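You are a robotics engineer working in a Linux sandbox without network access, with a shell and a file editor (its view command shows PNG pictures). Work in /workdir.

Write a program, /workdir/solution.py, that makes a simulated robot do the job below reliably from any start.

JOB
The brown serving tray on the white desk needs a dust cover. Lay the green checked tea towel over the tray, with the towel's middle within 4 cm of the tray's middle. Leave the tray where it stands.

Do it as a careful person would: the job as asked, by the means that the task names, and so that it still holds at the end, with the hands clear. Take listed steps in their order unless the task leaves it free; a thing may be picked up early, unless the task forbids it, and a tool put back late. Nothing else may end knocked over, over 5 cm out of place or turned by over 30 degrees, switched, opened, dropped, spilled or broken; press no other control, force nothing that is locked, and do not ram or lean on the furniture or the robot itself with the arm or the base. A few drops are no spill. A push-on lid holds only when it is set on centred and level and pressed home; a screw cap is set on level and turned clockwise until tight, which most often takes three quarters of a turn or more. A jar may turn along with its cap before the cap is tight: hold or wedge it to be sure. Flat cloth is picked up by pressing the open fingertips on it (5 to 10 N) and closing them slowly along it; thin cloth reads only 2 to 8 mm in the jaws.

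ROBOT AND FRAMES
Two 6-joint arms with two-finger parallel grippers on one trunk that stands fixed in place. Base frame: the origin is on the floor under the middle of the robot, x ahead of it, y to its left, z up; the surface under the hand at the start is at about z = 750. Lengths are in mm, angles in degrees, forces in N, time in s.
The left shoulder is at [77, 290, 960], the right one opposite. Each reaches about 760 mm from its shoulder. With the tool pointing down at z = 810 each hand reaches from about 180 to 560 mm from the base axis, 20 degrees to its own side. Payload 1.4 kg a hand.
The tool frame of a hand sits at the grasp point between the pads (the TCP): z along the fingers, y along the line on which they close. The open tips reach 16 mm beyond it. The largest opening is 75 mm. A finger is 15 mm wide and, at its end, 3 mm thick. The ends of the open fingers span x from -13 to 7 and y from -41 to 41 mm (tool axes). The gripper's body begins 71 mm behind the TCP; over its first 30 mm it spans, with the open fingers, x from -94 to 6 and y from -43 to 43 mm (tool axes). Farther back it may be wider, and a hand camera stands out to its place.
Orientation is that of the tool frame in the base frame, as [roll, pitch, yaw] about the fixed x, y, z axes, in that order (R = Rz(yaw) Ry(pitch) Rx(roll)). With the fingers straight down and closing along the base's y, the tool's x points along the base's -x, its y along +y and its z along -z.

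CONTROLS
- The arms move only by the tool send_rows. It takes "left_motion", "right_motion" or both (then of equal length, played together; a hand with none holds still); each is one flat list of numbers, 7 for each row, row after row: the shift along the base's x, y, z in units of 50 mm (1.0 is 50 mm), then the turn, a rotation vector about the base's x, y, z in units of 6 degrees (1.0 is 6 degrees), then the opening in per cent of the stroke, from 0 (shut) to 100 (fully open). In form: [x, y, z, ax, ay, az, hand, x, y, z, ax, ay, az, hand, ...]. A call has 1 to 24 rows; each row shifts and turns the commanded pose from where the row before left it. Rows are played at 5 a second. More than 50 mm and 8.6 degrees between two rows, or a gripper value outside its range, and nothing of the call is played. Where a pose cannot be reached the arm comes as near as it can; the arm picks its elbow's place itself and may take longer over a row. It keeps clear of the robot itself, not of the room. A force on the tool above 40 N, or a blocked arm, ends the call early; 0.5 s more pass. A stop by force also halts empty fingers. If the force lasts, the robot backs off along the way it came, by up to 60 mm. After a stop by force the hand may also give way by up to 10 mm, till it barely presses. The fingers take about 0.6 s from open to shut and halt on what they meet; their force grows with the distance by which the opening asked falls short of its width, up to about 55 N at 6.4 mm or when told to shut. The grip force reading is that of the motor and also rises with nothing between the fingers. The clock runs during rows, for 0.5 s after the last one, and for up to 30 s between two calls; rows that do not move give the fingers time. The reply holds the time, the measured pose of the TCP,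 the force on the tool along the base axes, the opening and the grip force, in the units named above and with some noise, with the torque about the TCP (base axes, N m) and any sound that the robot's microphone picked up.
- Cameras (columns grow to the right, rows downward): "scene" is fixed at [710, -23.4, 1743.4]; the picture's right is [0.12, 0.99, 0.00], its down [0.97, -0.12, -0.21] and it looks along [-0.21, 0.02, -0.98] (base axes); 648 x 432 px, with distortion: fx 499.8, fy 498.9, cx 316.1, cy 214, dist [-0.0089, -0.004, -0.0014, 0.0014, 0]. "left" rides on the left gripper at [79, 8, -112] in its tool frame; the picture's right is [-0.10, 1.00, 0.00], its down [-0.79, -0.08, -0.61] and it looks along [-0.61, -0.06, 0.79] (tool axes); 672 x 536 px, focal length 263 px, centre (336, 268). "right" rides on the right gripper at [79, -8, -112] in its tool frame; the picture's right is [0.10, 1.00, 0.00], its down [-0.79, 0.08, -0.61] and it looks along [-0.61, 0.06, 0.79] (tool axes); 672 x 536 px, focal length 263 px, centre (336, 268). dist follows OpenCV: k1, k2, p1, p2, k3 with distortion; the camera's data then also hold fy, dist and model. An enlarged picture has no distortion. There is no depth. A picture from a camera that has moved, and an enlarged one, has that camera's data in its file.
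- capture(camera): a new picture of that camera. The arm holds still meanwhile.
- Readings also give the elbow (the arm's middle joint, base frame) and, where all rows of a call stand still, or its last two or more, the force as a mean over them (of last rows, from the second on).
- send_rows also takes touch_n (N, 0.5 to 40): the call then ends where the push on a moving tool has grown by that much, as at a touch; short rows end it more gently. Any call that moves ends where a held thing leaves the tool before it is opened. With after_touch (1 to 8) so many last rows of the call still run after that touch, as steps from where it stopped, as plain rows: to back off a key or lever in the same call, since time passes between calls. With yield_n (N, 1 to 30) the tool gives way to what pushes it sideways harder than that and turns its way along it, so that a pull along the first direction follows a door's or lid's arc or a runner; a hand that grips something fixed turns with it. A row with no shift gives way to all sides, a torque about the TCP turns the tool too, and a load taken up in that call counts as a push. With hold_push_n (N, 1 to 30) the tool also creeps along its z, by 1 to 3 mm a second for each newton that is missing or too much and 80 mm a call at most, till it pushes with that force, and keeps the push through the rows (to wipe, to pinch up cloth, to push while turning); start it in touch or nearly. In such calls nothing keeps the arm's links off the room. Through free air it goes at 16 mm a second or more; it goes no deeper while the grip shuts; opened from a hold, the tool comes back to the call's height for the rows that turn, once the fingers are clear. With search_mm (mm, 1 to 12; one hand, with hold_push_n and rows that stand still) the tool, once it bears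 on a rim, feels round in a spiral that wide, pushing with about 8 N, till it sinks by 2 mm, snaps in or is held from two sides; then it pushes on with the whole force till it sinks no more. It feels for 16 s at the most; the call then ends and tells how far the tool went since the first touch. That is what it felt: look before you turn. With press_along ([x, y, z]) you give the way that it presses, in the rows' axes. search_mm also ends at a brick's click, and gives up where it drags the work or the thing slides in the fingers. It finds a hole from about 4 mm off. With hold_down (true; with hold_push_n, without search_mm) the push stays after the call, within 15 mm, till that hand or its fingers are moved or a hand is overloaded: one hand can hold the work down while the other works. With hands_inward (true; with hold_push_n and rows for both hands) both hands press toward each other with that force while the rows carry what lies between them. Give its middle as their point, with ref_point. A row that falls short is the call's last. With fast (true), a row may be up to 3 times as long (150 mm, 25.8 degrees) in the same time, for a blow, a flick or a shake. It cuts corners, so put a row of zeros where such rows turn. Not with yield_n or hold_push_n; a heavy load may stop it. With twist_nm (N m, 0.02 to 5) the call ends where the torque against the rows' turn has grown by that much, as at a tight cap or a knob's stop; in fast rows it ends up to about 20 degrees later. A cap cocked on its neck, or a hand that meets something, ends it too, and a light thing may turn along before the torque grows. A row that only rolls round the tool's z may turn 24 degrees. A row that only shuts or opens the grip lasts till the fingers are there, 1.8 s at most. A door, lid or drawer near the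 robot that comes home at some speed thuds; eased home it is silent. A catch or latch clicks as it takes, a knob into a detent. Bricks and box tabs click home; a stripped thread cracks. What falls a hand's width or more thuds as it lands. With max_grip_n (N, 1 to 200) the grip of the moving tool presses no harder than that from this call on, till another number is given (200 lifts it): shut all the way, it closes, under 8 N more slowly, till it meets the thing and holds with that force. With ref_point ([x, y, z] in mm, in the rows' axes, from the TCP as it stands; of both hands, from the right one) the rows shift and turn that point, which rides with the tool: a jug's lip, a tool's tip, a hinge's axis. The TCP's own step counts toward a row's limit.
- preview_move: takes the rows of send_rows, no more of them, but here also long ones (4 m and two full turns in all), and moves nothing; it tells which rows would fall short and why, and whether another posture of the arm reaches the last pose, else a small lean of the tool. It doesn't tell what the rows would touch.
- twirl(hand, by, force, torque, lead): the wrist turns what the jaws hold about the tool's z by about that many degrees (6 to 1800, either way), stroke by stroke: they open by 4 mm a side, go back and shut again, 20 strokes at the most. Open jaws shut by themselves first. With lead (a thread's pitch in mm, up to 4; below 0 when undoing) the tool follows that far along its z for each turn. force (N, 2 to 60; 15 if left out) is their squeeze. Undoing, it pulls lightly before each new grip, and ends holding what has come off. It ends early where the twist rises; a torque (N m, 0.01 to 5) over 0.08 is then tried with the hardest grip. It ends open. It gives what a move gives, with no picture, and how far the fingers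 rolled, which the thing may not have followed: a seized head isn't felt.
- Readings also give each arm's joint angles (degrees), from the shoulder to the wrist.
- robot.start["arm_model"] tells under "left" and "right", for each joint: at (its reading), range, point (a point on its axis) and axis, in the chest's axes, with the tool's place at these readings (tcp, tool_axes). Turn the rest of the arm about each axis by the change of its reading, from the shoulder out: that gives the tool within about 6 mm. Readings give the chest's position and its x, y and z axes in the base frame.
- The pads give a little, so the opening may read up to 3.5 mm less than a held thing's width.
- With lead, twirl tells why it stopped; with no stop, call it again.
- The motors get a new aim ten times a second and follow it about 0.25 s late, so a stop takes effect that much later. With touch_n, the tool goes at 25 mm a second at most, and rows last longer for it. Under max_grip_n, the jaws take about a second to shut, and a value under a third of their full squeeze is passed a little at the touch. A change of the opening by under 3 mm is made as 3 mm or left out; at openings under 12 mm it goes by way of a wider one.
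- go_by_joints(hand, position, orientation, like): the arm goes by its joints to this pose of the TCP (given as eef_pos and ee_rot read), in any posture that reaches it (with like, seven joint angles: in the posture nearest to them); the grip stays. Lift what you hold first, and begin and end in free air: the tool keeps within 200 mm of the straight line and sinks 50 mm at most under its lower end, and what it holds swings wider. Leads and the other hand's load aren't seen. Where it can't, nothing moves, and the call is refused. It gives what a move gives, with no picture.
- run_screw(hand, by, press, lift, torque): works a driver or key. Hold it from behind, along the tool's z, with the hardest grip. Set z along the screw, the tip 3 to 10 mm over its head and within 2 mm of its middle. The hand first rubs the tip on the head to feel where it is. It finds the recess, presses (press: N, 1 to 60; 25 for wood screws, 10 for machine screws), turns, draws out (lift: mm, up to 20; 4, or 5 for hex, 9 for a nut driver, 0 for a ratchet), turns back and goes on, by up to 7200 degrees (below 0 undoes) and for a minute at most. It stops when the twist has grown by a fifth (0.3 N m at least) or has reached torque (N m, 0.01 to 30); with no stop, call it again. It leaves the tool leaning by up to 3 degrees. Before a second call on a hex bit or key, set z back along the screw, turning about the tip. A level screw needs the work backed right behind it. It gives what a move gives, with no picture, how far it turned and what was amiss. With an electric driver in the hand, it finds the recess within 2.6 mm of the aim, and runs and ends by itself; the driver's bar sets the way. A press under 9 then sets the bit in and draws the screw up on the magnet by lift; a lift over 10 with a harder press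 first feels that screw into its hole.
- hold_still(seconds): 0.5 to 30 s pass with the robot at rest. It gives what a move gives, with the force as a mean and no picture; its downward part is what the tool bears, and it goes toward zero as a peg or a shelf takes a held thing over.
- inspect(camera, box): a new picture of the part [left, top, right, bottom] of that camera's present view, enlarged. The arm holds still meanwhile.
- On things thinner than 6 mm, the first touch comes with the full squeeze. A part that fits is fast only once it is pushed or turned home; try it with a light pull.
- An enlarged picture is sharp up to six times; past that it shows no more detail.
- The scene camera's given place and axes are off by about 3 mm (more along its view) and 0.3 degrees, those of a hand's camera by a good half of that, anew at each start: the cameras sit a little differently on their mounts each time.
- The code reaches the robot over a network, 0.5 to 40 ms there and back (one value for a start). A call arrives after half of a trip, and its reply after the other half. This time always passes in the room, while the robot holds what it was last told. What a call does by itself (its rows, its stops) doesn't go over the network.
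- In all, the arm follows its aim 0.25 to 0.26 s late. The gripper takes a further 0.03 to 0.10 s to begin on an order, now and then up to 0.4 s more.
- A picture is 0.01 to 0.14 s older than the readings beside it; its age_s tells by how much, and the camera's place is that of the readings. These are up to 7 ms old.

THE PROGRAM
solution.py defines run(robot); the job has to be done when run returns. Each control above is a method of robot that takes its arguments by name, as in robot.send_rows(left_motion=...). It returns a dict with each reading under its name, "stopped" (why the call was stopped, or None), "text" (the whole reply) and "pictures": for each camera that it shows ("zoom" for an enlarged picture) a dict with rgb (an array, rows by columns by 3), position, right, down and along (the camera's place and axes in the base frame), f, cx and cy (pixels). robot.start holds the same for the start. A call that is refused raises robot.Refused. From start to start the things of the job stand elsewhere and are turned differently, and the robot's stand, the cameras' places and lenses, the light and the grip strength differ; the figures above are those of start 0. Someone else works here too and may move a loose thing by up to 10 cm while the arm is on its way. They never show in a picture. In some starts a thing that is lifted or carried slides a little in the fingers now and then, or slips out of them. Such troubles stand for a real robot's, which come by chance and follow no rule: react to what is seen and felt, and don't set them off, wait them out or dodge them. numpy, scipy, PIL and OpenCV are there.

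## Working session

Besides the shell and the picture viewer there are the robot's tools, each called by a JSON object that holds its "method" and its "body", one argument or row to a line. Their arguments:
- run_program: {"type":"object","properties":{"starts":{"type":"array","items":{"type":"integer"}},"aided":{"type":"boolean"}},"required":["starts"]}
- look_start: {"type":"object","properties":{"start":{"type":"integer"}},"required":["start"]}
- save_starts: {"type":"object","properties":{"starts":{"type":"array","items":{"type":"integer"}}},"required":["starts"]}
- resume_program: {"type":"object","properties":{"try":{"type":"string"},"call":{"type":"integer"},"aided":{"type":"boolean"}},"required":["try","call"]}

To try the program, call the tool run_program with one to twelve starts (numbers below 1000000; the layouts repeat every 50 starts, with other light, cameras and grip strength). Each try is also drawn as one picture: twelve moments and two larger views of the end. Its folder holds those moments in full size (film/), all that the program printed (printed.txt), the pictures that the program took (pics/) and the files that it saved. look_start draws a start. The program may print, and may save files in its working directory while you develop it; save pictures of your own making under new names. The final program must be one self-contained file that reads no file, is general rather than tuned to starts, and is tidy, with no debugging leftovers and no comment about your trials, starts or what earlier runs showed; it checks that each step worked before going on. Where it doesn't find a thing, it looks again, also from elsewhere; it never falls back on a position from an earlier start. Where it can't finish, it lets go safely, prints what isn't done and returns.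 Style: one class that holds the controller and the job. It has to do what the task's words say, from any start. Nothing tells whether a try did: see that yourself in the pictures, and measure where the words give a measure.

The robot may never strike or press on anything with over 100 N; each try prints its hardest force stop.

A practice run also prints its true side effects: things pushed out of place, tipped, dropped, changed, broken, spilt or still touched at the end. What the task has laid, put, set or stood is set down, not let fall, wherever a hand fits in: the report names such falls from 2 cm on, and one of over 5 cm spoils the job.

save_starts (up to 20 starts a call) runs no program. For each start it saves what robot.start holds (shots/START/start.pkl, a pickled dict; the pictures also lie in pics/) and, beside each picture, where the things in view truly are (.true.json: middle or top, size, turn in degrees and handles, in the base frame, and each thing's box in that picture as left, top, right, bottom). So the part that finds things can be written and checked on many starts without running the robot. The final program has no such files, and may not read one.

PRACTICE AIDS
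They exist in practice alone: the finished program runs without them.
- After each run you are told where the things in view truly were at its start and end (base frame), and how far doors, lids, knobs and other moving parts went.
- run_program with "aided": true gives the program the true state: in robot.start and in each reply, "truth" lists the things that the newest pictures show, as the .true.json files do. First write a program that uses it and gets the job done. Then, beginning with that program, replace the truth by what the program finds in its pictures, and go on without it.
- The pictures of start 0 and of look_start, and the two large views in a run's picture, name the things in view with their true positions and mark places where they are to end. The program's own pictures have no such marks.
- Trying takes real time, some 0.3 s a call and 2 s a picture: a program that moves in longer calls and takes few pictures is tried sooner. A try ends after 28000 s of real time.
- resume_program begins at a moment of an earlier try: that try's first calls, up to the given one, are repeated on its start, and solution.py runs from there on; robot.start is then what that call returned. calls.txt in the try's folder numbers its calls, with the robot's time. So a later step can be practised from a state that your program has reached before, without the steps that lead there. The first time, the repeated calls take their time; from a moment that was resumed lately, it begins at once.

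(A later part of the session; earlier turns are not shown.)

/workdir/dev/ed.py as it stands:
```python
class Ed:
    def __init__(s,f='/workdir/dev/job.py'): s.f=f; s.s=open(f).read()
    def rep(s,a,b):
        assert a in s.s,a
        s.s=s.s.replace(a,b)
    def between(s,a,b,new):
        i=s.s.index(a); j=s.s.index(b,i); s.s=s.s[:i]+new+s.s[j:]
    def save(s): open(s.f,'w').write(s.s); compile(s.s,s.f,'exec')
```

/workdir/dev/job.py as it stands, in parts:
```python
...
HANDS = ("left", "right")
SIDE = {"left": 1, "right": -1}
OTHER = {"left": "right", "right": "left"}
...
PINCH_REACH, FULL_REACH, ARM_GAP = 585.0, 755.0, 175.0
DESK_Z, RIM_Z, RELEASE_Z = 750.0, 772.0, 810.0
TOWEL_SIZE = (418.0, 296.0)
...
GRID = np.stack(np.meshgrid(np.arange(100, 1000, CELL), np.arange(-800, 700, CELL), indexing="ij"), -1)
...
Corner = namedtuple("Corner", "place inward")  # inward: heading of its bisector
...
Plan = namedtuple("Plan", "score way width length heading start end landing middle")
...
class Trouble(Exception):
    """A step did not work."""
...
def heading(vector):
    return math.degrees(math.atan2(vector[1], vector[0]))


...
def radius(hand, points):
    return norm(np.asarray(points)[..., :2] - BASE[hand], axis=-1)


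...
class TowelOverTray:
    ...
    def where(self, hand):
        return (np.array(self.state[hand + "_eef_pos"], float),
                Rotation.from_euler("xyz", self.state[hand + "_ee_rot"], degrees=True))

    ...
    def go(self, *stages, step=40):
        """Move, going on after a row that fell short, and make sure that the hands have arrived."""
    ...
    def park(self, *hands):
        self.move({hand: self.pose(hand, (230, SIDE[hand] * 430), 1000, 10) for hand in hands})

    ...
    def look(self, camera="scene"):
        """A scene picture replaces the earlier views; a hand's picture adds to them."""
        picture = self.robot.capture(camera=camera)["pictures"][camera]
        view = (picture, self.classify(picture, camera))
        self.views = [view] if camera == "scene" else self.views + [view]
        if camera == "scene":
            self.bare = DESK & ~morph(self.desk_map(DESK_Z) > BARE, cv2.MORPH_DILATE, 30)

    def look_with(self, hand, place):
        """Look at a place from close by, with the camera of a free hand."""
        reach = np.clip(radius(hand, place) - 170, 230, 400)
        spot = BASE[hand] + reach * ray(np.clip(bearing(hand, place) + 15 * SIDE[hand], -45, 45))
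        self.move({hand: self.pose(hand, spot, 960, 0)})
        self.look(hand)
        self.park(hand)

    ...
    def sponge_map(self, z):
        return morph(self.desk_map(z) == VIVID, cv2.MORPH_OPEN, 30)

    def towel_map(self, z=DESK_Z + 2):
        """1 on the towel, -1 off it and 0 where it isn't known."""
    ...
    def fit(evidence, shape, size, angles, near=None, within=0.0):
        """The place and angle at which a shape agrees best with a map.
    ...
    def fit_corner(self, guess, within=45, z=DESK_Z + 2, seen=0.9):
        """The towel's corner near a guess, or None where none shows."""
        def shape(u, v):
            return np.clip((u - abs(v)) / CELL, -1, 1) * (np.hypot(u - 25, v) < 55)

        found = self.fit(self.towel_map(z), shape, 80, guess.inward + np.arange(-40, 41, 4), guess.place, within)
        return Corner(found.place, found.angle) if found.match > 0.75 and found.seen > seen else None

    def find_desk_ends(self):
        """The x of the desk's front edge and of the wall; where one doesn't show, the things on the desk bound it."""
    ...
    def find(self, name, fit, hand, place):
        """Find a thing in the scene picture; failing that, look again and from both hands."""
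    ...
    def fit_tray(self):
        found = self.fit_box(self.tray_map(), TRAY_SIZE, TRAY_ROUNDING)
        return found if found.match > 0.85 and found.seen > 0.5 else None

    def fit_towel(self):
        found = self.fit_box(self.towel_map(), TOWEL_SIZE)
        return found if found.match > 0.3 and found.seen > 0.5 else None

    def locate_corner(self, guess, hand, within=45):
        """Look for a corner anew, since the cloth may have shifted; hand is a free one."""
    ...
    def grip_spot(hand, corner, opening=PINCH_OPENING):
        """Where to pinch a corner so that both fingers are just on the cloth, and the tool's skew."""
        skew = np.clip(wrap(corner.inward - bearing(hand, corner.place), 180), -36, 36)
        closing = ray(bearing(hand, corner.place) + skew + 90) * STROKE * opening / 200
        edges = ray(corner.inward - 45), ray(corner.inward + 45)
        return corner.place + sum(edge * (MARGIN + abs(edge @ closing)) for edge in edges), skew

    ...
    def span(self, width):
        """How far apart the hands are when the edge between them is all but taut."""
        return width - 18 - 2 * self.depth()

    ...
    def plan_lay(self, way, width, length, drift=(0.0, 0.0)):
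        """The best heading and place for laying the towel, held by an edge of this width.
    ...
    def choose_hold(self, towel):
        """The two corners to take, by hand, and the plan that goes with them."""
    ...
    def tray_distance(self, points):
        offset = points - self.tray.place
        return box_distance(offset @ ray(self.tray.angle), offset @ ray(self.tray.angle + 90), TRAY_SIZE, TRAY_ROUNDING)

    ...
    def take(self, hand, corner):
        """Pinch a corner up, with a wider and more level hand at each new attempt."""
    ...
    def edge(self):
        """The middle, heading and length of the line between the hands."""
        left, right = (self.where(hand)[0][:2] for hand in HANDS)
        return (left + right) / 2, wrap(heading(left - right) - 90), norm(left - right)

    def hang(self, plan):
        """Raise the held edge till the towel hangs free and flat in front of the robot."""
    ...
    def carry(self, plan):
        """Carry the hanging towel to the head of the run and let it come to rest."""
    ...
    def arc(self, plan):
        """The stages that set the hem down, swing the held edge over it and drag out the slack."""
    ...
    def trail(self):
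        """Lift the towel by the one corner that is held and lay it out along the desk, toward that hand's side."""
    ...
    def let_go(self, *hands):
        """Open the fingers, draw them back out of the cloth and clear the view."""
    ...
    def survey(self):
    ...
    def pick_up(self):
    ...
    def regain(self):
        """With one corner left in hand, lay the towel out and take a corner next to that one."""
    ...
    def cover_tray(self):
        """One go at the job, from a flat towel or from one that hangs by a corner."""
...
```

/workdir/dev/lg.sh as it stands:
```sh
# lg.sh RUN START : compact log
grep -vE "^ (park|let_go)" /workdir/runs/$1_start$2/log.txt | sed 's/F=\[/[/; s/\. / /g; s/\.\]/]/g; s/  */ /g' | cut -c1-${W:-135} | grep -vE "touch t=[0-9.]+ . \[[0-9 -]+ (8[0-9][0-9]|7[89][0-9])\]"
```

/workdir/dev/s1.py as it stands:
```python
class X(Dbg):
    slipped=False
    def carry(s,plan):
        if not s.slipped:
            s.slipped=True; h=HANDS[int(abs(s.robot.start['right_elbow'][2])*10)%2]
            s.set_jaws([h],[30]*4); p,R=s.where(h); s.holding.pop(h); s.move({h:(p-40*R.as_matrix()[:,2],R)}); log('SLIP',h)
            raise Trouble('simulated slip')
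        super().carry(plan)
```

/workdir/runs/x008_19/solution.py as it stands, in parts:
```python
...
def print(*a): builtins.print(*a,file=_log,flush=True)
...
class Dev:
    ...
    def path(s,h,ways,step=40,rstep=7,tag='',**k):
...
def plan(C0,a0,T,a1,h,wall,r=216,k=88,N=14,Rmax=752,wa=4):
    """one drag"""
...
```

View /workdir/pics/m.png

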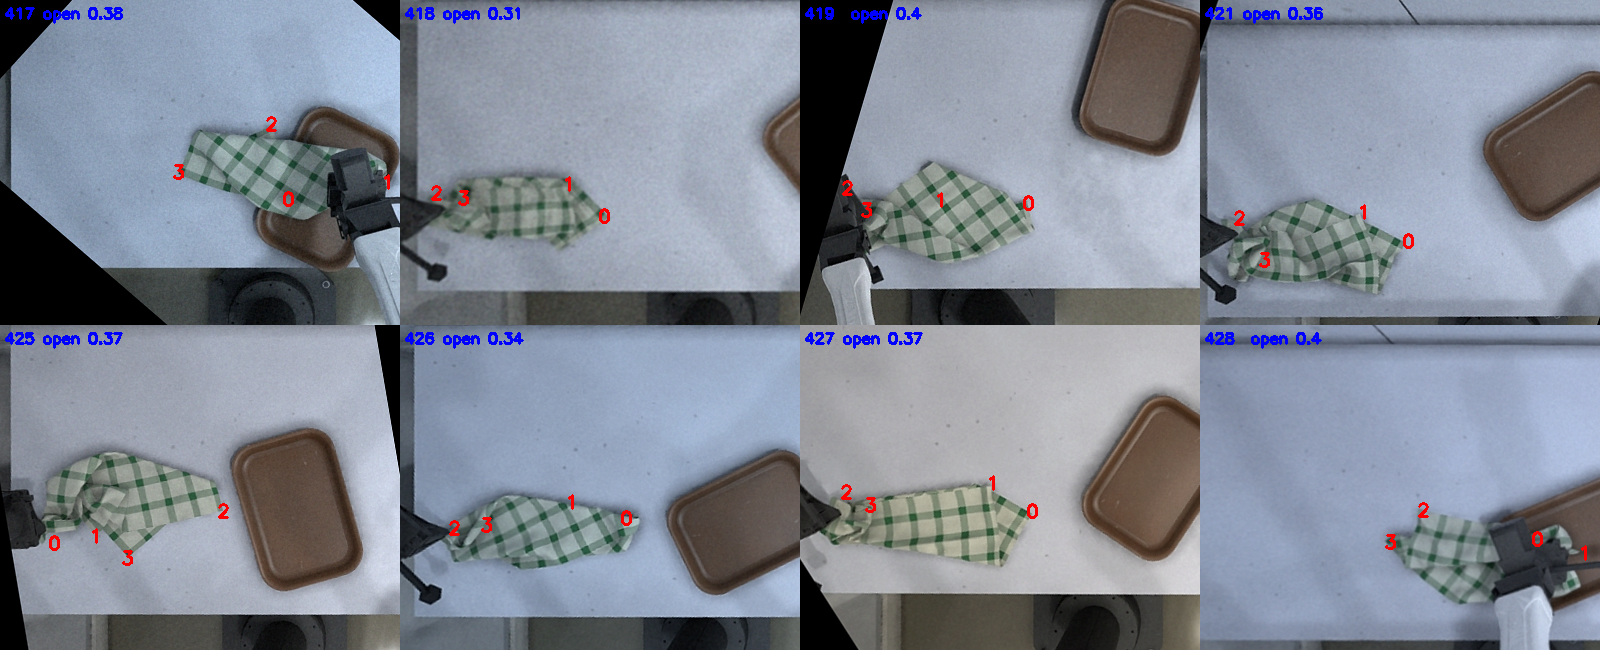

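```bash
cd /workdir; cp dev/job.py dev/job_v7.py
cat > dev/p8.py <<'EOF'
import sys; sys.path.insert(0,'dev')
from ed import Ed
e=Ed()
e.between("    def regain(self):","    def cover_tray(",'''    def take_tip(self, hands, merit):
        """Of the corners that stick out of a rumpled towel, pinch up the best by merit(hand, place)."""
        self.look()
        cloth = GRID[self.towel_map() > 0].astype(np.float32)
        tips = cv2.approxPolyDP(cv2.convexHull(cloth), 10, True)[:, 0] if len(cloth) else []
        corners = [self.fit_corner(Corner(tip, heading(cloth.mean(0) - tip)), 20) for tip in tips]
        options = [(hand, corner) for hand in hands for corner in corners
                   if corner and self.tray_distance(corner.place) > 10 and corner.place[0] > self.front
                   and radius(hand, corner.place) < PINCH_REACH + 60]
        if not options:
            raise Trouble("no corner of the towel lies free and within reach")
        self.take(*max(options, key=lambda option: merit(option[0], option[1].place)))

    def unfold(self):
        """Get two neighbouring corners of a rumpled towel in hand.

        Trailed from one corner, the towel ends in the opposite one. Laid down by these two,
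        it is folded along its diagonal and the other two corners stick out.
        """
        if not self.holding:
            self.take_tip(HANDS, lambda hand, place: -abs(radius(hand, place) - 420))
        (first,) = self.holding
        self.trail()
        self.take_tip([OTHER[first]], lambda hand, place: norm(place - self.where(first)[0][:2]))
        (width, length), diagonal = TOWEL_SIZE, norm(TOWEL_SIZE)
        start, end = np.array([max(self.front + 30, 290), 150]), np.array([self.front + 340, 150])
        fold = Plan(0, 1, diagonal, length, 0, start, end, None, None)
        self.hang(fold)
        self.carry(fold)
        self.go(*self.arc(fold), step=18)
        self.let_go("left")
        tip = end + np.array([-width * length, width ** 2 - diagonal ** 2 / 2]) / diagonal
        self.take("left", self.locate_corner(Corner(tip, -10), "left"))
        return max((self.plan_lay(way, width, length) for way in (1, -1)), key=lambda plan: plan.score)

''')
e.rep("self.regain() if self.holding else self.pick_up()","self.unfold() if self.holding or self.rumpled() else self.pick_up()")
e.rep('''    def take_tip(''','''    def rumpled(self):
        """Whether the towel shows, but not in its whole size and shape or not clear of the tray."""
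        self.look()
        cloth = self.towel_map() > 0
        return cloth.any() and (self.fit_towel() is None or cloth[self.tray_distance(GRID) < 0].mean() > 0.3)

    def take_tip(''')
e.save()
EOF
python3 dev/p8.py; cat dev/job.py dev/dbg.py dev/s1.py > solution.py; python3 -c "import ast;ast.parse(open('solution.py').read())"
```

```text
(no output)
```

{"method": "run_program", "body": {
  "starts": [417,418,419,421,425,426,427,428],
  "aided": true
}}

```text
start 417: the program ran to its end; ended at 478 s after 264 calls; force stops 27, the hardest at 40 N; side effects: none; picture: runs/044_start417/film.png
truly, at the start (base frame, mm): tea towel middle [600.0, 221.0, 751.0], its own corners [[387.0, 357.0, 752.0], [400.0, 62.0, 751.0], [816.0, 85.0, 754.0], [798.0, 381.0, 752.0]], 99% lying open; tray top [473.0, -154.0, 754.0], turned -26.0 degrees; serving tray middle [473.0, -154.0, 761.0], turned -26.0 degrees; sponge middle [441.0, -500.0, 766.0]
truly, at the end (base frame, mm): tea towel middle [475.0, -144.0, 760.0], its own corners [[437.0, 10.0, 753.0], [296.0, -142.0, 688.0], [519.0, -371.0, 753.0], [712.0, -165.0, 766.0]], 80% lying open; tray top [473.0, -154.0, 754.0], turned -26.0 degrees; sponge middle [441.0, -500.0, 766.0]; serving tray middle [473.0, -154.0, 761.0], turned -26.0 degrees
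Setback: simulated slip.
Setback: an arm did not get where it was sent.
Setback: a corner of the towel is out of reach.
Done: the towel's middle is 3 mm from the tray's and 100% of the tray is covered.

start 418: the program ran to its end; ended at 239 s after 127 calls; force stops 0; side effects: none; picture: runs/044_start418/film.png
truly, at the start (base frame, mm): tea towel middle [550.0, 221.0, 751.0], its own corners [[337.0, 357.0, 752.0], [350.0, 62.0, 751.0], [766.0, 85.0, 754.0], [748.0, 382.0, 752.0]], 99% lying open; tray top [531.0, -376.0, 754.0], turned 39.0 degrees; serving tray middle [531.0, -376.0, 761.0], turned 39.0 degrees
truly, at the end (base frame, mm): tea towel middle [524.0, -354.0, 762.0], its own corners [[512.0, -580.0, 751.0], [722.0, -477.0, 755.0], [530.0, -137.0, 751.0], [314.0, -250.0, 751.0]], 76% lying open; tray top [531.0, -376.0, 754.0], turned 39.0 degrees; sponge middle [450.0, -624.0, 766.0]; serving tray middle [531.0, -376.0, 761.0], turned 39.0 degrees
Setback: simulated slip.
Done: the towel's middle is 22 mm from the tray's and 88% of the tray is covered.

start 419: the program ran to its end; ended at 332 s after 161 calls; force stops 0; side effects: none; picture: runs/044_start419/film.png
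truly, at the start (base frame, mm): tea towel middle [550.0, 171.0, 751.0], its own corners [[337.0, 307.0, 752.0], [350.0, 12.0, 751.0], [766.0, 35.0, 754.0], [748.0, 332.0, 752.0]], 99% lying open; tray top [693.0, -185.0, 754.0], turned -17.0 degrees
truly, at the end (base frame, mm): tea towel middle [449.0, -183.0, 768.0], its own corners [[453.0, -236.0, 751.0], [509.0, -203.0, 751.0], [508.0, -20.0, 756.0], [406.0, -184.0, 751.0]], 20% lying open; tray top [693.0, -185.0, 754.0], turned -16.0 degrees; sponge middle [526.0, -550.0, 766.0]
Setback: simulated slip.
Setback: a corner of the towel was not found.
Setback: a corner of the towel was not found.
Setback: a corner of the towel was not found.
Not done: the towel does not lie over the tray as asked.

start 421: the program ran to its end; ended at 231 s after 122 calls; force stops 0; side effects: none; picture: runs/044_start421/film.png
truly, at the start (base frame, mm): tea towel middle [500.0, 221.0, 751.0], its own corners [[287.0, 357.0, 752.0], [300.0, 62.0, 751.0], [716.0, 85.0, 754.0], [698.0, 382.0, 752.0]], 99% lying open; tray top [556.0, -239.0, 754.0], turned -58.0 degrees; serving tray middle [556.0, -239.0, 761.0], turned -58.0 degrees; sponge middle [524.0, -500.0, 766.0]
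truly, at the end (base frame, mm): tea towel middle [573.0, -235.0, 766.0], its own corners [[721.0, -369.0, 751.0], [662.0, -418.0, 757.0], [344.0, -190.0, 754.0], [582.0, -25.0, 759.0]], 60% lying open; tray top [556.0, -239.0, 754.0], turned -58.0 degrees; sponge middle [524.0, -500.0, 766.0]; serving tray middle [556.0, -239.0, 761.0], turned -58.0 degrees
Setback: simulated slip.
Done: the towel's middle is 5 mm from the tray's and 90% of the tray is covered.

start 425: the program ran to its end; ended at 230 s after 106 calls; force stops 0; side effects: none; picture: runs/044_start425/film.png
truly, at the start (base frame, mm): tea towel middle [550.0, 221.0, 751.0], its own corners [[337.0, 357.0, 752.0], [350.0, 62.0, 751.0], [766.0, 85.0, 754.0], [748.0, 382.0, 752.0]], 99% lying open; tray top [477.0, -95.0, 754.0], turned -164.0 degrees; serving tray middle [477.0, -95.0, 761.0], turned -164.0 degrees
truly, at the end (base frame, mm): tea towel middle [491.0, -105.0, 762.0], its own corners [[579.0, 121.0, 753.0], [686.0, -41.0, 766.0], [384.0, -284.0, 788.0], [252.0, -120.0, 753.0]], 74% lying open; tray top [477.0, -95.0, 754.0], turned -164.0 degrees; sponge middle [371.0, -500.0, 766.0]
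Setback: simulated slip.
Done: the towel's middle is 9 mm from the tray's and 96% of the tray is covered.

start 426: the program ran to its end; ended at 206 s after 103 calls; force stops 0; side effects: none; picture: runs/044_start426/film.png
truly, at the start (base frame, mm): tea towel middle [550.0, 221.0, 751.0], its own corners [[337.0, 357.0, 752.0], [350.0, 62.0, 751.0], [766.0, 85.0, 754.0], [748.0, 382.0, 752.0]], 99% lying open; tray top [457.0, -195.0, 754.0], turned 116.0 degrees; serving tray middle [457.0, -195.0, 761.0], turned 116.0 degrees
truly, at the end (base frame, mm): tea towel middle [463.0, -212.0, 762.0], its own corners [[400.0, -431.0, 751.0], [563.0, -290.0, 756.0], [555.0, 7.0, 763.0], [281.0, -70.0, 751.0]], 76% lying open; tray top [457.0, -195.0, 754.0], turned 116.0 degrees; sponge middle [450.0, -578.0, 766.0]; serving tray middle [457.0, -195.0, 761.0], turned 116.0 degrees
Setback: simulated slip.
Done: the towel's middle is 4 mm from the tray's and 100% of the tray is covered.

start 427: the program ran to its end; ended at 218 s after 115 calls; force stops 0; side effects: none; picture: runs/044_start427/film.png
truly, at the start (base frame, mm): tea towel middle [600.0, 271.0, 751.0], its own corners [[387.0, 407.0, 752.0], [400.0, 112.0, 751.0], [816.0, 135.0, 754.0], [798.0, 432.0, 752.0]], 99% lying open; tray top [550.0, -217.0, 754.0], turned -34.0 degrees; serving tray middle [550.0, -217.0, 761.0], turned -34.0 degrees
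truly, at the end (base frame, mm): tea towel middle [567.0, -211.0, 763.0], its own corners [[589.0, -404.0, 765.0], [693.0, -287.0, 758.0], [533.0, 31.0, 756.0], [336.0, -173.0, 751.0]], 78% lying open; tray top [550.0, -217.0, 754.0], turned -34.0 degrees; sponge middle [557.0, -450.0, 766.0]
Setback: simulated slip.
Done: the towel's middle is 9 mm from the tray's and 98% of the tray is covered.

start 428: the program ran to its end; ended at 316 s after 169 calls; force stops 0; side effects: none; picture: runs/044_start428/film.png
truly, at the start (base frame, mm): tea towel middle [500.0, 271.0, 751.0], its own corners [[287.0, 407.0, 752.0], [300.0, 112.0, 751.0], [716.0, 135.0, 754.0], [698.0, 432.0, 752.0]], 99% lying open; tray top [404.0, -258.0, 754.0], turned 112.0 degrees; serving tray middle [404.0, -258.0, 761.0], turned 112.0 degrees
truly, at the end (base frame, mm): tea towel middle [408.0, -255.0, 762.0], its own corners [[479.0, -21.0, 754.0], [222.0, -113.0, 766.0], [310.0, -475.0, 765.0], [588.0, -419.0, 753.0]], 86% lying open; tray top [404.0, -258.0, 754.0], turned 112.0 degrees; serving tray middle [404.0, -258.0, 761.0], turned 112.0 degrees; sponge middle [400.0, -616.0, 766.0]
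Setback: simulated slip.
Setback: an arm did not get where it was sent.
Done: the towel's middle is 6 mm from the tray's and 100% of the tray is covered.
```

```bash
cd /workdir; cp dev/job.py dev/job_v8.py; bash dev/lg.sh 044 417 | grep -v "^   towel\|^plan\|^PRESS" | awk '/SLIP/{f=1} f' | cut -c1-130 | head -42; echo; bash dev/lg.sh 044 428 | grep -v "^   towel\|^plan\|^PRESS" | grep -B10 -m2 TROUBLE | tail -11| cut -c1-170; echo;  bash dev/lg.sh 044 419 | grep -v "^plan\|^PRESS" | awk '/SLIP/{f=1} f' | cut -c1-130 | grep -E "towel|TROUBLE|SHUT|hang|unfold|trail|corner" | head -30
```

```text
SLIP left
TROUBLE simulated slip
 trail t=133.6 r [ 487 -242 805] err=[ 2 -2 5] [-3 -0 2] w=1.9 gf=53.6 tilt=15 J7=-75
 towel [462, -77, 764] [[526, -173, 755], [490, -260, 808], [506, -7, 751], [485, 144, 751]] open 0.42
 touch t=139.3 l [479 118 769] err=[ 7 -4 7] [ 5 -1 5] w=41.0 gf=0.0 tilt=21 J7=36
 towel [462, -77, 764] [[526, -173, 756], [491, -260, 808], [506, -7, 751], [489, 142, 751]] open 0.42
 handview left [477.5 145 ] -117 guess [480 150] -121 miss [-2.7 -2.8] z 754
SHUT t=144.7 l [488 112 768] [-1 -0 10] w=0.0 gf=42.4 tilt=25 J7=36
 towel [468, -71, 765] [[530, -171, 755], [491, -260, 808], [509, -1, 751], [493, 153, 752]] open 0.42
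 handview left [475 162.5] -105 guess [477.5 145 ] -117 miss [-35.3 27.6] z 752
 rise t=146.2 l [457 126 784] err=[-30 14 -39] [ 2 -1 -2] w=0.0 gf=42.1 tilt=19 J7=36
 towel [463, -57, 763] [[537, -152, 755], [491, -260, 808], [507, 22, 751], [471, 166, 751]] open 0.44
corner [470 167.5] -121 guess [480 150] -121 off 1
 touch t=158.3 l [466 137 769] err=[ 5 -1 6] [ 3 -2 7] w=45.1 gf=0.1 tilt=21 J7=35
 towel [463, -57, 763] [[537, -152, 755], [491, -260, 808], [507, 22, 751], [472, 165, 751]] open 0.44
 handview left [465 167.5] -117 guess [470 167.5] -121 miss [-1.6 1.4] z 753
SHUT t=162.9 l [472 136 768] [ 0 -1 11] w=2.6 gf=53.8 tilt=24 J7=35
 rise t=164.2 l [449 144 789] err=[-23 8 -34] [ 0 -1 -3] w=2.6 gf=54.2 tilt=19 J7=35
 hang t=167.8 l [ 444 179 1058] err=[ 4 -6 4] [-2 -2 -3] w=2.6 gf=54.0 tilt=40 J7=23
 hang t=167.8 r [ 442 -229 1048] err=[ 2 5 -6] [2 1 1] w=1.9 gf=53.6 tilt=39 J7=-67
 carry t=170.3 l [ 347 355 1057] err=[ 2 -4 3] [ 6 -2 3] w=2.6 gf=53.9 tilt=41 J7=-3
 carry t=170.3 r [ 343 -57 1058] err=[-2 2 4] [ 0 -1 -1] w=1.9 gf=53.7 tilt=41 J7=-38
 carry t=171.0 l [ 344 358 1055] err=[ 0 -1 1] [ 2 -2 2] w=2.6 gf=54.6 tilt=40 J7=-3
 carry t=171.0 r [ 344 -57 1054] err=[-1 3 0] [ 0 3 -1] w=1.9 gf=53.8 tilt=40 J7=-38
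 unfold t=181.3 l [650 362 815] err=[-4 3 5] [-9 -1 0] w=2.6 gf=54.1 tilt=30 J7=2
 unfold t=181.3 r [652 -55 815] err=[-2 4 5] [ 3 3 -0] w=1.9 gf=53.5 tilt=36 J7=-57
 NOTE left hand out of reach, approached as far as the arm can: row 1 (row 1: the arm can't take that pose from this posture; shor
 towel [628, 154, 760] [[475, 75, 751], [653, -84, 809], [647, 289, 751], [647, 384, 752]] open 0.47
corner [472.5 120 ] -26 guess [413 235] -10 off 45
 touch t=193.5 l [500 105 769] err=[ 6 -4 7] [ 5 -2 5] w=41.6 gf=0.0 tilt=21 J7=-3
 towel [629, 154, 760] [[477, 73, 751], [653, -84, 809], [647, 289, 751], [646, 384, 752]] open 0.47
 handview left [472.5 75 ] 10 guess [472.5 120 ] -26 miss [ 2.3 -22.5] z 754
 rise t=195.0 l [487 111 802] err=[-12 6 -23] [ 0 1 -2] w=41.6 gf=0.0 tilt=18 J7=-3
 touch t=197.4 l [503 84 770] err=[ 7 -3 7] [-5 2 3] w=41.6 gf=0.0 tilt=21 J7=-2
 towel [628, 153, 760] [[473, 75, 754], [653, -84, 809], [647, 288, 751], [646, 384, 752]] open 0.48
 handview left [470 72.5] 10 guess [472.5 75 ] 10 miss [-3.8 -3.6] z 754
SHUT t=202.8 l [512 78 767] [ 1 -1 10] w=2.2 gf=54.1 tilt=25 J7=-2
 rise t=204.2 l [488 90 781] err=[-24 12 -41] [ 4 -2 -3] w=2.2 gf=53.3 tilt=20 J7=-2
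 hang t=209.4 l [ 445 136 1062] err=[ 5 -30 8] [ 3 -8 2] w=2.2 gf=54.1 tilt=43 J7=-51
 hang t=209.4 r [ 442 -125 1056] err=[ 2 28 2] [5 8 3] w=1.9 gf=54.6 tilt=43 J7=-7
 towel [479, 34, 891] [[437, 143, 1042], [429, -135, 1039], [486, 41, 751], [571, 96, 751]] open 0.2
traystill [ 472.5 -155 ] -26.0 True

 NOTE stopped in row 13 (left hand): the arm was blocked; the commanded pose is now the measured one [64.3, 46.6, 0.0, 77.4, 21.3, 86.2
 put_down t=183.1 l [ 292 -198 832] err=[ 28 -81 22] [-2 1 2] w=1.5 gf=53.9 tilt=35 J7=-6
 put_down t=183.1 r [ 309 -427 778] err=[-40 5 -32] [-0 2 0] w=1.9 gf=54.2 tilt=11 J7=-61
 put_down t=184.7 l [ 273 -160 822] err=[ 9 -42 12] [-1 1 -1] w=1.5 gf=54.2 tilt=24 J7=-6
 put_down t=184.7 r [ 333 -408 792] err=[-15 24 -18] [-2 7 -2] w=1.9 gf=53.8 tilt=9 J7=-55
 put_down t=185.9 l [ 274 -156 816] err=[ 10 -39 6] [ 2 -12 0] w=1.5 gf=53.8 tilt=23 J7=-6
 put_down t=185.9 r [ 338 -410 797] err=[-11 22 -13] [-5 13 -4] w=1.9 gf=54.6 tilt=10 J7=-54
 NOTE stopped in row 3 (left hand): the arm was blocked; the commanded pose is now the measured one [64.9, 47.6, 0.0, 76.4, 29.1, 88.4,
 put_down t=187.5 l [ 280 -173 817] err=[ 16 -55 7] [ 0 -1 2] w=1.5 gf=53.7 tilt=27 J7=-5
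 put_down t=187.5 r [ 332 -400 795] err=[-16 32 -15] [ 0 2 -1] w=1.9 gf=53.6 tilt=9 J7=-53
TROUBLE an arm did not get where it was sent

TROUBLE simulated slip
 trail t=94.2 l [439 397 805] err=[-3 -3 5] [-2 0 1] w=2.1 gf=53.2 tilt=15 J7=18
 towel [402, 270, 759] [[369, 42, 757], [506, 177, 751], [465, 410, 799], [378, 376, 751]] open 0.35
 towel [402, 271, 758] [[366, 45, 757], [507, 177, 751], [466, 411, 799], [378, 376, 751]] open 0.36
 towel [401, 269, 758] [[367, 42, 757], [506, 175, 751], [466, 411, 799], [376, 374, 751]] open 0.36
 towel [401, 268, 758] [[366, 42, 757], [506, 173, 751], [466, 411, 799], [375, 372, 751]] open 0.36
SHUT t=114.8 r [344 164 764] [ 1 2 10] w=2.8 gf=52.8 tilt=24 J7=36
 hang t=121.3 l [ 438 241 1054] err=[ -2 -17 0] [ 4 -5 2] w=2.1 gf=52.9 tilt=39 J7=58
 hang t=121.3 r [ 438 -127 1062] err=[-2 30 8] [4 7 3] w=2.4 gf=52.7 tilt=42 J7=-20
 unfold t=135.1 l [618 348 821] err=[ 6 -9 11] [-13 -10 0] w=2.1 gf=53.3 tilt=19 J7=46
 unfold t=135.1 r [609 -32 814] err=[-3 26 4] [-8 7 2] w=2.4 gf=53.2 tilt=35 J7=-19
 towel [621, 15, 769] [[558, -39, 751], [693, -20, 751], [662, 222, 757], [471, 90, 752]] open 0.36
 towel [621, 15, 769] [[558, -39, 751], [693, -20, 751], [662, 222, 757], [471, 90, 752]] open 0.36
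TROUBLE a corner of the towel was not found
 trail t=167.2 r [ 432 -244 788] err=[-10 -4 -12] [-4 -1 2] w=2.4 gf=53.5 tilt=12 J7=-33
 towel [435, -194, 763] [[455, -241, 751], [477, -164, 760], [467, -34, 760], [478, -103, 752]] open 0.22
 towel [435, -194, 762] [[455, -241, 751], [478, -165, 760], [464, -32, 757], [479, -103, 752]] open 0.22
 towel [435, -193, 762] [[455, -241, 751], [478, -165, 759], [456, -25, 757], [481, -103, 752]] open 0.23
 towel [434, -192, 762] [[455, -241, 751], [478, -165, 758], [454, -20, 755], [481, -102, 752]] open 0.23
SHUT t=192.8 l [415 -53 765] [-0 -0 10] w=2.8 gf=52.9 tilt=29 J7=-2
 hang t=198.7 l [ 441 116 1064] err=[ 1 -40 10] [ 2 -11 3] w=2.4 gf=52.8 tilt=44 J7=-33
 hang t=198.7 r [ 442 -223 1047] err=[ 2 33 -7] [ 1 6 -2] w=2.4 gf=52.6 tilt=40 J7=-24
 hang t=199.8 l [ 446 124 1060] err=[ 6 -32 6] [ 6 -15 3] w=2.4 gf=53.3 tilt=44 J7=-34
 hang t=199.8 r [ 444 -224 1053] err=[ 4 32 -1] [-2 12 -4] w=2.4 gf=53.0 tilt=42 J7=-24
 unfold t=214.2 l [506 323 925] err=[-106 -33 115] [ 1 -2 0] w=2.4 gf=52.9 tilt=28 J7=-59
 unfold t=214.2 r [504 -4 932] err=[-108 52 122] [-2 2 -0] w=2.4 gf=53.1 tilt=35 J7=-2
 unfold t=217.6 l [614 322 816] err=[ 2 -34 6] [-1 -8 1] w=2.4 gf=53.4 tilt=17 J7=-60
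 unfold t=217.6 r [605 -16 819] err=[-7 40 9] [-12 1 0] w=2.4 gf=53.5 tilt=35 J7=-9
 unfold t=218.8 l [620 324 808] err=[ 8 -32 -2] [-13 -12 1] w=2.4 gf=52.7 tilt=17 J7=-60
 unfold t=218.8 r [614 -24 814] err=[ 2 32 4] [ 9 16 -0] w=2.4 gf=53.0 tilt=35 J7=-9
```

```bash
cd /workdir; bash dev/lg.sh 044 417 | grep -v "^   towel\|^plan\|^PRESS" | grep -B3 -A1 -m3 "force on" | cut -c1-210; grep -h "NOTE stopped" runs/044_start417/log.txt | cut -c1-110 | sed 's/row [0-9]*/row/' | sort | uniq -c; grep -n "force on" runs/044_start417/log.txt | cut -d: -f1 | tr '\n' ' '; grep -n TROUBLE runs/044_start417/log.txt; grep -h "NOTE stopped" runs/0[234][0-9]*/log.txt -c | sort | uniq -c
```

```text
 towel [515, 277, 758] [[469, 416, 794], [516, 269, 752], [573, 55, 754], [461, 270, 751]] open 0.35
 NOTE right hand out of reach, approached as far as the arm can: row 4 (row 4: the arm is stretched; short by 11.0 mm and 2.0 degrees) 
 NOTE right hand out of reach, approached as far as the arm can: row 3 (row 3: the arm is stretched; short by 10.0 mm and 2.0 degrees) 
 NOTE stopped in row 1 (right hand): the force on the tool passed its limit at 40 N (the readings are from after the stop); the command
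 towel [515, 277, 758] [[469, 417, 794], [516, 269, 752], [574, 55, 753], [461, 270, 751]] open 0.35
 handview right [542.5 75 ] 55 guess [570 52.5] 95 miss [-1.7 17.3] z 768
 NOTE right hand out of reach, approached as far as the arm can: row 4 (row 4: the arm is stretched; short by 8.0 mm and 0.0 degrees) [
 NOTE stopped in row 4 (right hand): the force on the tool passed its limit at 40 N (the readings are from after the stop); the command
 rise t=248.5 r [551 71 784] err=[ -9 -6 -54] [11 6 -2] w=41.0 gf=0.1 tilt=36 J7=-35
 NOTE right hand out of reach, approached as far as the arm can: row 1 (row 1: the arm is stretched; short by 6.0 mm and 0.0 degrees) [
 NOTE stopped in row 2 (right hand): the force on the tool passed its limit at 40 N (the readings are from after the stop); the command
 NOTE right hand out of reach, approached as far as the arm can: row 1 (row 1: the arm is stretched; short by 8.0 mm and 0.0 degrees) [
      1   NOTE stopped in row (right hand): the arm was blocked; the commanded pose is now the measured one [22.2, 1
     27   NOTE stopped in row (right hand): the force on the tool passed its limit at 40 N (the readings are from af
172 178 181 184 187 190 193 198 211 214 219 222 225 228 231 234 239 256 258 278 289 292 295 298 301 303 307 89:TROUBLE simulated slip
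161:TROUBLE an arm did not get where it was sent
246:TROUBLE a corner of the towel is out of reach
    168 0
      3 1
      2 2
      1 28
```

```bash
cd /workdir; sed -n '150,182p' runs/044_start417/log.txt | grep -v "^   towel" | cut -c1-135; sed -n '246,258p' runs/044_start417/log.txt | grep -v "^   towel" | cut -c1-135
```

```text
traystill [ 472.5 -155. ] -26.0 True
plan 0.986 -1 418.0 n 50 [619.  30.] [ 403. -227.] run 335 tow 0 off [0. 0.] clutter (array([ 410., -550.]), array([ 470., -460.]))
 carry t=213.9 l [ 523.  132. 1070.] err=[27. -1. 16.] F=[ 1. -4. -7.] w=2.2 gf=54.1 tilt=43 J7=-7
 carry t=213.9 r [ 715.  -39. 1054.] err=[-26.  34.   0.] F=[-19.   0.   1.] w=1.9 gf=54.1 tilt=79 J7=-56
 carry t=214.8 l [ 523.  124. 1057.] err=[27. -9.  3.] F=[12. -6. -4.] w=2.2 gf=54.1 tilt=45 J7=-5
 carry t=214.8 r [ 734.  -36. 1060.] err=[-7. 37.  6.] F=[-23.   3.  -1.] w=1.9 gf=53.8 tilt=77 J7=-59
 carry t=215.8 l [ 517.  122. 1060.] err=[ 21. -11.   6.] F=[18. -9. -2.] w=2.2 gf=54.2 tilt=45 J7=-4
 carry t=215.8 r [ 734.  -38. 1050.] err=[-6. 35. -4.] F=[-26.   5.   1.] w=1.9 gf=53.5 tilt=75 J7=-59
  NOTE stopped in row 2 (right hand): the arm was blocked; the commanded pose is now the measured one [22.2, 18.6, 0.0, 74.2, 37.2, 88.
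 carry t=217.2 l [ 530.  107. 1070.] err=[ 33. -26.  16.] F=[ 1. -2. -2.] w=2.2 gf=53.8 tilt=50 J7=-4
 carry t=217.2 r [ 732.  -34. 1045.] err=[-8. 39. -9.] F=[-12.  -3.  -2.] w=1.9 gf=53.2 tilt=73 J7=-58
TROUBLE an arm did not get where it was sent
 let_go t=220.2 r [ 698.  -55. 1085.] err=[ 1.  1. -9.] F=[11.  6.  3.] w=33.9 gf=0.2 tilt=74 J7=-59
 let_go t=223.6 r [ 498. -200.  984.] err=[ 0. -3.  4.] F=[7. 2. 2.] w=33.9 gf=0.1 tilt=20 J7=-1
 park t=226.0 r [ 232. -433. 1005.] err=[ 2. -3.  5.] F=[ 4. -0.  3.] w=33.9 gf=0.0 tilt=11 J7=0
 trail t=238.2 l [485. 405. 803.] err=[0. 5. 3.] F=[-3. -0.  1.] w=2.2 gf=54.2 tilt=15 J7=-74
 touch t=242.6 r [560.  84. 831.] err=[2. 2. 6.] F=[-12.  -7.   0.] w=41.0 gf=0.1 tilt=47 J7=-31
  NOTE right hand out of reach, approached as far as the arm can: row 4 (row 4: the arm is stretched; short by 11.0 mm and 2.0 degrees)
 touch t=243.9 r [566.  86. 813.] err=[ 9. 10. 33.] F=[-8. -6.  4.] w=41.0 gf=0.1 tilt=41 J7=-34
  NOTE right hand out of reach, approached as far as the arm can: row 3 (row 3: the arm is stretched; short by 10.0 mm and 2.0 degrees)
 touch t=245.0 r [574.  90. 824.] err=[17. 14. 45.] F=[-25. -16.  12.] w=41.0 gf=0.1 tilt=43 J7=-35
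  NOTE stopped in row 1 (right hand): the force on the tool passed its limit at 40 N (the readings are from after the stop); the comman
 touch t=246.0 r [558.  78. 786.] err=[0. 2. 7.] F=[-20. -12.  -2.] w=41.0 gf=0.0 tilt=39 J7=-35
 touch t=247.3 r [560.  78. 782.] err=[ 8.  5. 21.] F=[-4. -4.  1.] w=41.0 gf=0.1 tilt=38 J7=-35
  handview right [542.5  75. ] 55 guess [570.   52.5] 95 miss [-1.7 17.3] z 768
  NOTE right hand out of reach, approached as far as the arm can: row 4 (row 4: the arm is stretched; short by 8.0 mm and 0.0 degrees) 
  NOTE stopped in row 4 (right hand): the force on the tool passed its limit at 40 N (the readings are from after the stop); the comman
 rise t=248.5 r [551.  71. 784.] err=[ -9.  -6. -54.] F=[11.  6. -2.] w=41.0 gf=0.1 tilt=36 J7=-35
  NOTE right hand out of reach, approached as far as the arm can: row 1 (row 1: the arm is stretched; short by 6.0 mm and 0.0 degrees) 
  NOTE stopped in row 2 (right hand): the force on the tool passed its limit at 40 N (the readings are from after the stop); the comman
 touch t=249.7 r [547.  70. 780.] err=[ -9. -23.   1.] F=[-3. -2.  0.] w=41.0 gf=0.1 tilt=35 J7=-35
TROUBLE a corner of the towel is out of reach
  NOTE right hand out of reach, approached as far as the arm can: row 5 (row 5: joint 4 at its end (1 is at the shoulder); short by 9.0
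 let_go t=290.4 r [ 222. -429. 1066.] err=[ 1. -0. -8.] F=[-3.  3. -4.] w=33.9 gf=0.1 tilt=10 J7=-0
 let_go t=291.5 r [ 232. -481.  981.] err=[1. 1. 1.] F=[ 3. -2.  2.] w=33.9 gf=0.1 tilt=20 J7=-0
 park t=292.5 r [ 228. -432.  998.] err=[-2. -2. -2.] F=[-2.  1. -1.] w=33.9 gf=0.1 tilt=11 J7=0
 trail t=310.1 l [485. 400. 802.] err=[0. 0. 2.] F=[-7. -2.  1.] w=2.2 gf=54.2 tilt=15 J7=-74
 touch t=314.5 r [567.  70. 834.] err=[ 6. -1.  9.] F=[-14.  -8.  -1.] w=41.0 gf=0.1 tilt=45 J7=-32
  NOTE right hand out of reach, approached as far as the arm can: row 4 (row 4: the arm is stretched; short by 7.0 mm and 1.0 degrees) 
 touch t=315.8 r [575.  78. 820.] err=[16. 12. 41.] F=[-6. -4.  6.] w=41.0 gf=0.1 tilt=42 J7=-34
  NOTE stopped in row 4 (right hand): the force on the tool passed its limit at 40 N (the readings are from after the stop); the comman
 touch t=317.4 r [573.  77. 801.] err=[14. 12. 22.] F=[ 7.  4. -2.] w=41.0 gf=0.0 tilt=41 J7=-35
  NOTE stopped in row 2 (right hand): the force on the tool passed its limit at 40 N (the readings are from after the stop); the comman
```

```bash
cd /workdir; cat > dev/p9.py <<'EOF'
import sys; sys.path.insert(0,'dev')
from ed import Ed
e=Ed()
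e.between("    def find(self, name","    def fit_tray(",'''    def find(self, fit, hand):
        """Find a thing in the scene picture; failing that, look from a hand at its side, then from the other."""
        self.look()
        for viewer, place in ((hand, (550, 250 * SIDE[hand])), (OTHER[hand], (550, 0))):
            if found := fit():
                return found
            self.look_with(viewer, np.array(place, float))
        return fit()

''')
e.between("    def survey(self):","        second, first = sorted",'''    def survey(self):
        """Find the tray, the ends of the desk and what else stands on it."""
        self.park(*HANDS)
        self.tray = self.find(self.fit_tray, "right")
        if self.tray is None:
            raise Trouble("the tray was not found")
        self.front, self.wall = self.find_desk_ends()
        self.look("right")
        self.clutter = GRID[::4, ::4][self.sponge_map(RIM_Z)[::4, ::4]]

    def pick_up(self, hold, plan):
        """Take two corners of the flat towel, the nearer one first."""
''')
e.rep('''        """The two corners to take, by hand, and the plan that goes with them."""''','''        """The two corners to take, by hand, and the plan that goes with them; None if no two will do."""''')
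e.between("        if max((option[0] for option in options), default=0) < 0.3:","    def tray_distance",'''        best = max(options, key=lambda option: option[0], default=None)
        return best[1:] if best and best[0] > 0.3 else None

''')
e.between("    def rumpled(self):","    def take_tip(","")
e.rep('''        plan = self.unfold() if self.holding or self.rumpled() else self.pick_up()
''','''        towel = None if self.holding else self.find(self.fit_towel, "left")
        choice = towel and self.choose_hold(towel)
        plan = self.pick_up(*choice) if choice else self.unfold()
''')
e.rep('"""One go at the job, from a flat towel or from one that hangs by a corner."""','"""One go at the job, however the towel lies or hangs."""')
e.rep("and radius(hand, corner.place) < PINCH_REACH + 60]","and radius(hand, self.grip_spot(hand, corner)[0]) < PINCH_REACH + 20]")
e.rep("> PINCH_REACH + 60:","> PINCH_REACH + 35:")
e.rep("> PINCH_REACH + 45:","> PINCH_REACH + 35:")
e.rep("np.array([self.front + 170, y])","np.array([max(self.front + 130, 360), y])")
e.rep('''        self.take("left", self.locate_corner(Corner(tip, -10), "left"))
        return max((self.plan_lay(way, width, length) for way in (1, -1)), key=lambda plan: plan.score)
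''','''        self.take_tip(["left"], lambda hand, place: -norm(place - tip))
        if self.edge()[2] < self.span(np.mean(TOWEL_SIZE)):
            width, length = length, width
        return max((self.plan_lay(way, width, length) for way in (1, -1)), key=lambda plan: plan.score)
''')
e.rep('''                  for share in np.linspace(0, 1, 9)[1:]), step=25)
''','''                  for share in np.linspace(0, 1, 9)[1:]), step=25)
        if self.edge()[2] < self.span(plan.width) - 40:
            raise Trouble("the hands do not hold the corners that were meant")
''')
e.rep("for _ in range(4):\n            try:","for _ in range(6):\n            try:")
e.save()
EOF
python3 dev/p9.py; cat dev/job.py dev/dbg.py dev/s1.py > solution.py; python3 -c "import ast;ast.parse(open('solution.py').read())"; cat runs/036*/log.txt runs/041*/log.txt | grep -E "^ hang" | awk '{ if (match($0,/err=\[[^]]*\]/)) print substr($0,RSTART+5,RLENGTH-6)}' | awk '{printf "%s ", $2}'; grep -h "^ touch" runs/036*/log.txt runs/041*/log.txt | python3 -c "
import sys,re,math
r=[]
for l in sys.stdin:
    m=re.search(r't=\S+ (\w) \[\s*(\S+?)\.\s+(\S+?)\.\s+(\S+?)\.',l)
    if float(m[4])<775: r.append(round(math.hypot(float(m[2])-60,float(m[3])-(300 if m[1]=='l' else -300))))
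print(sorted(r)[-25:])"
```

```text
-0. 1. -2. 1. 2. 4. -2. -0. 4. -1. -3. -0. -3. -1. 0. -1. 1. -3. -1. -1. -2. -1. -3. 2. -2. -0. -0. 0. 2. 3. -3. -1. 2. -2. -2. -0. -4. 3. 4. 8. -91. 175. -5. -1. 4. 3. -3. -1. -2. -1. -2. -1. [551, 551, 551, 552, 552, 553, 553, 554, 556, 556, 557, 558, 558, 559, 561, 561, 562, 562, 563, 564, 565, 566, 568, 575, 575]
```

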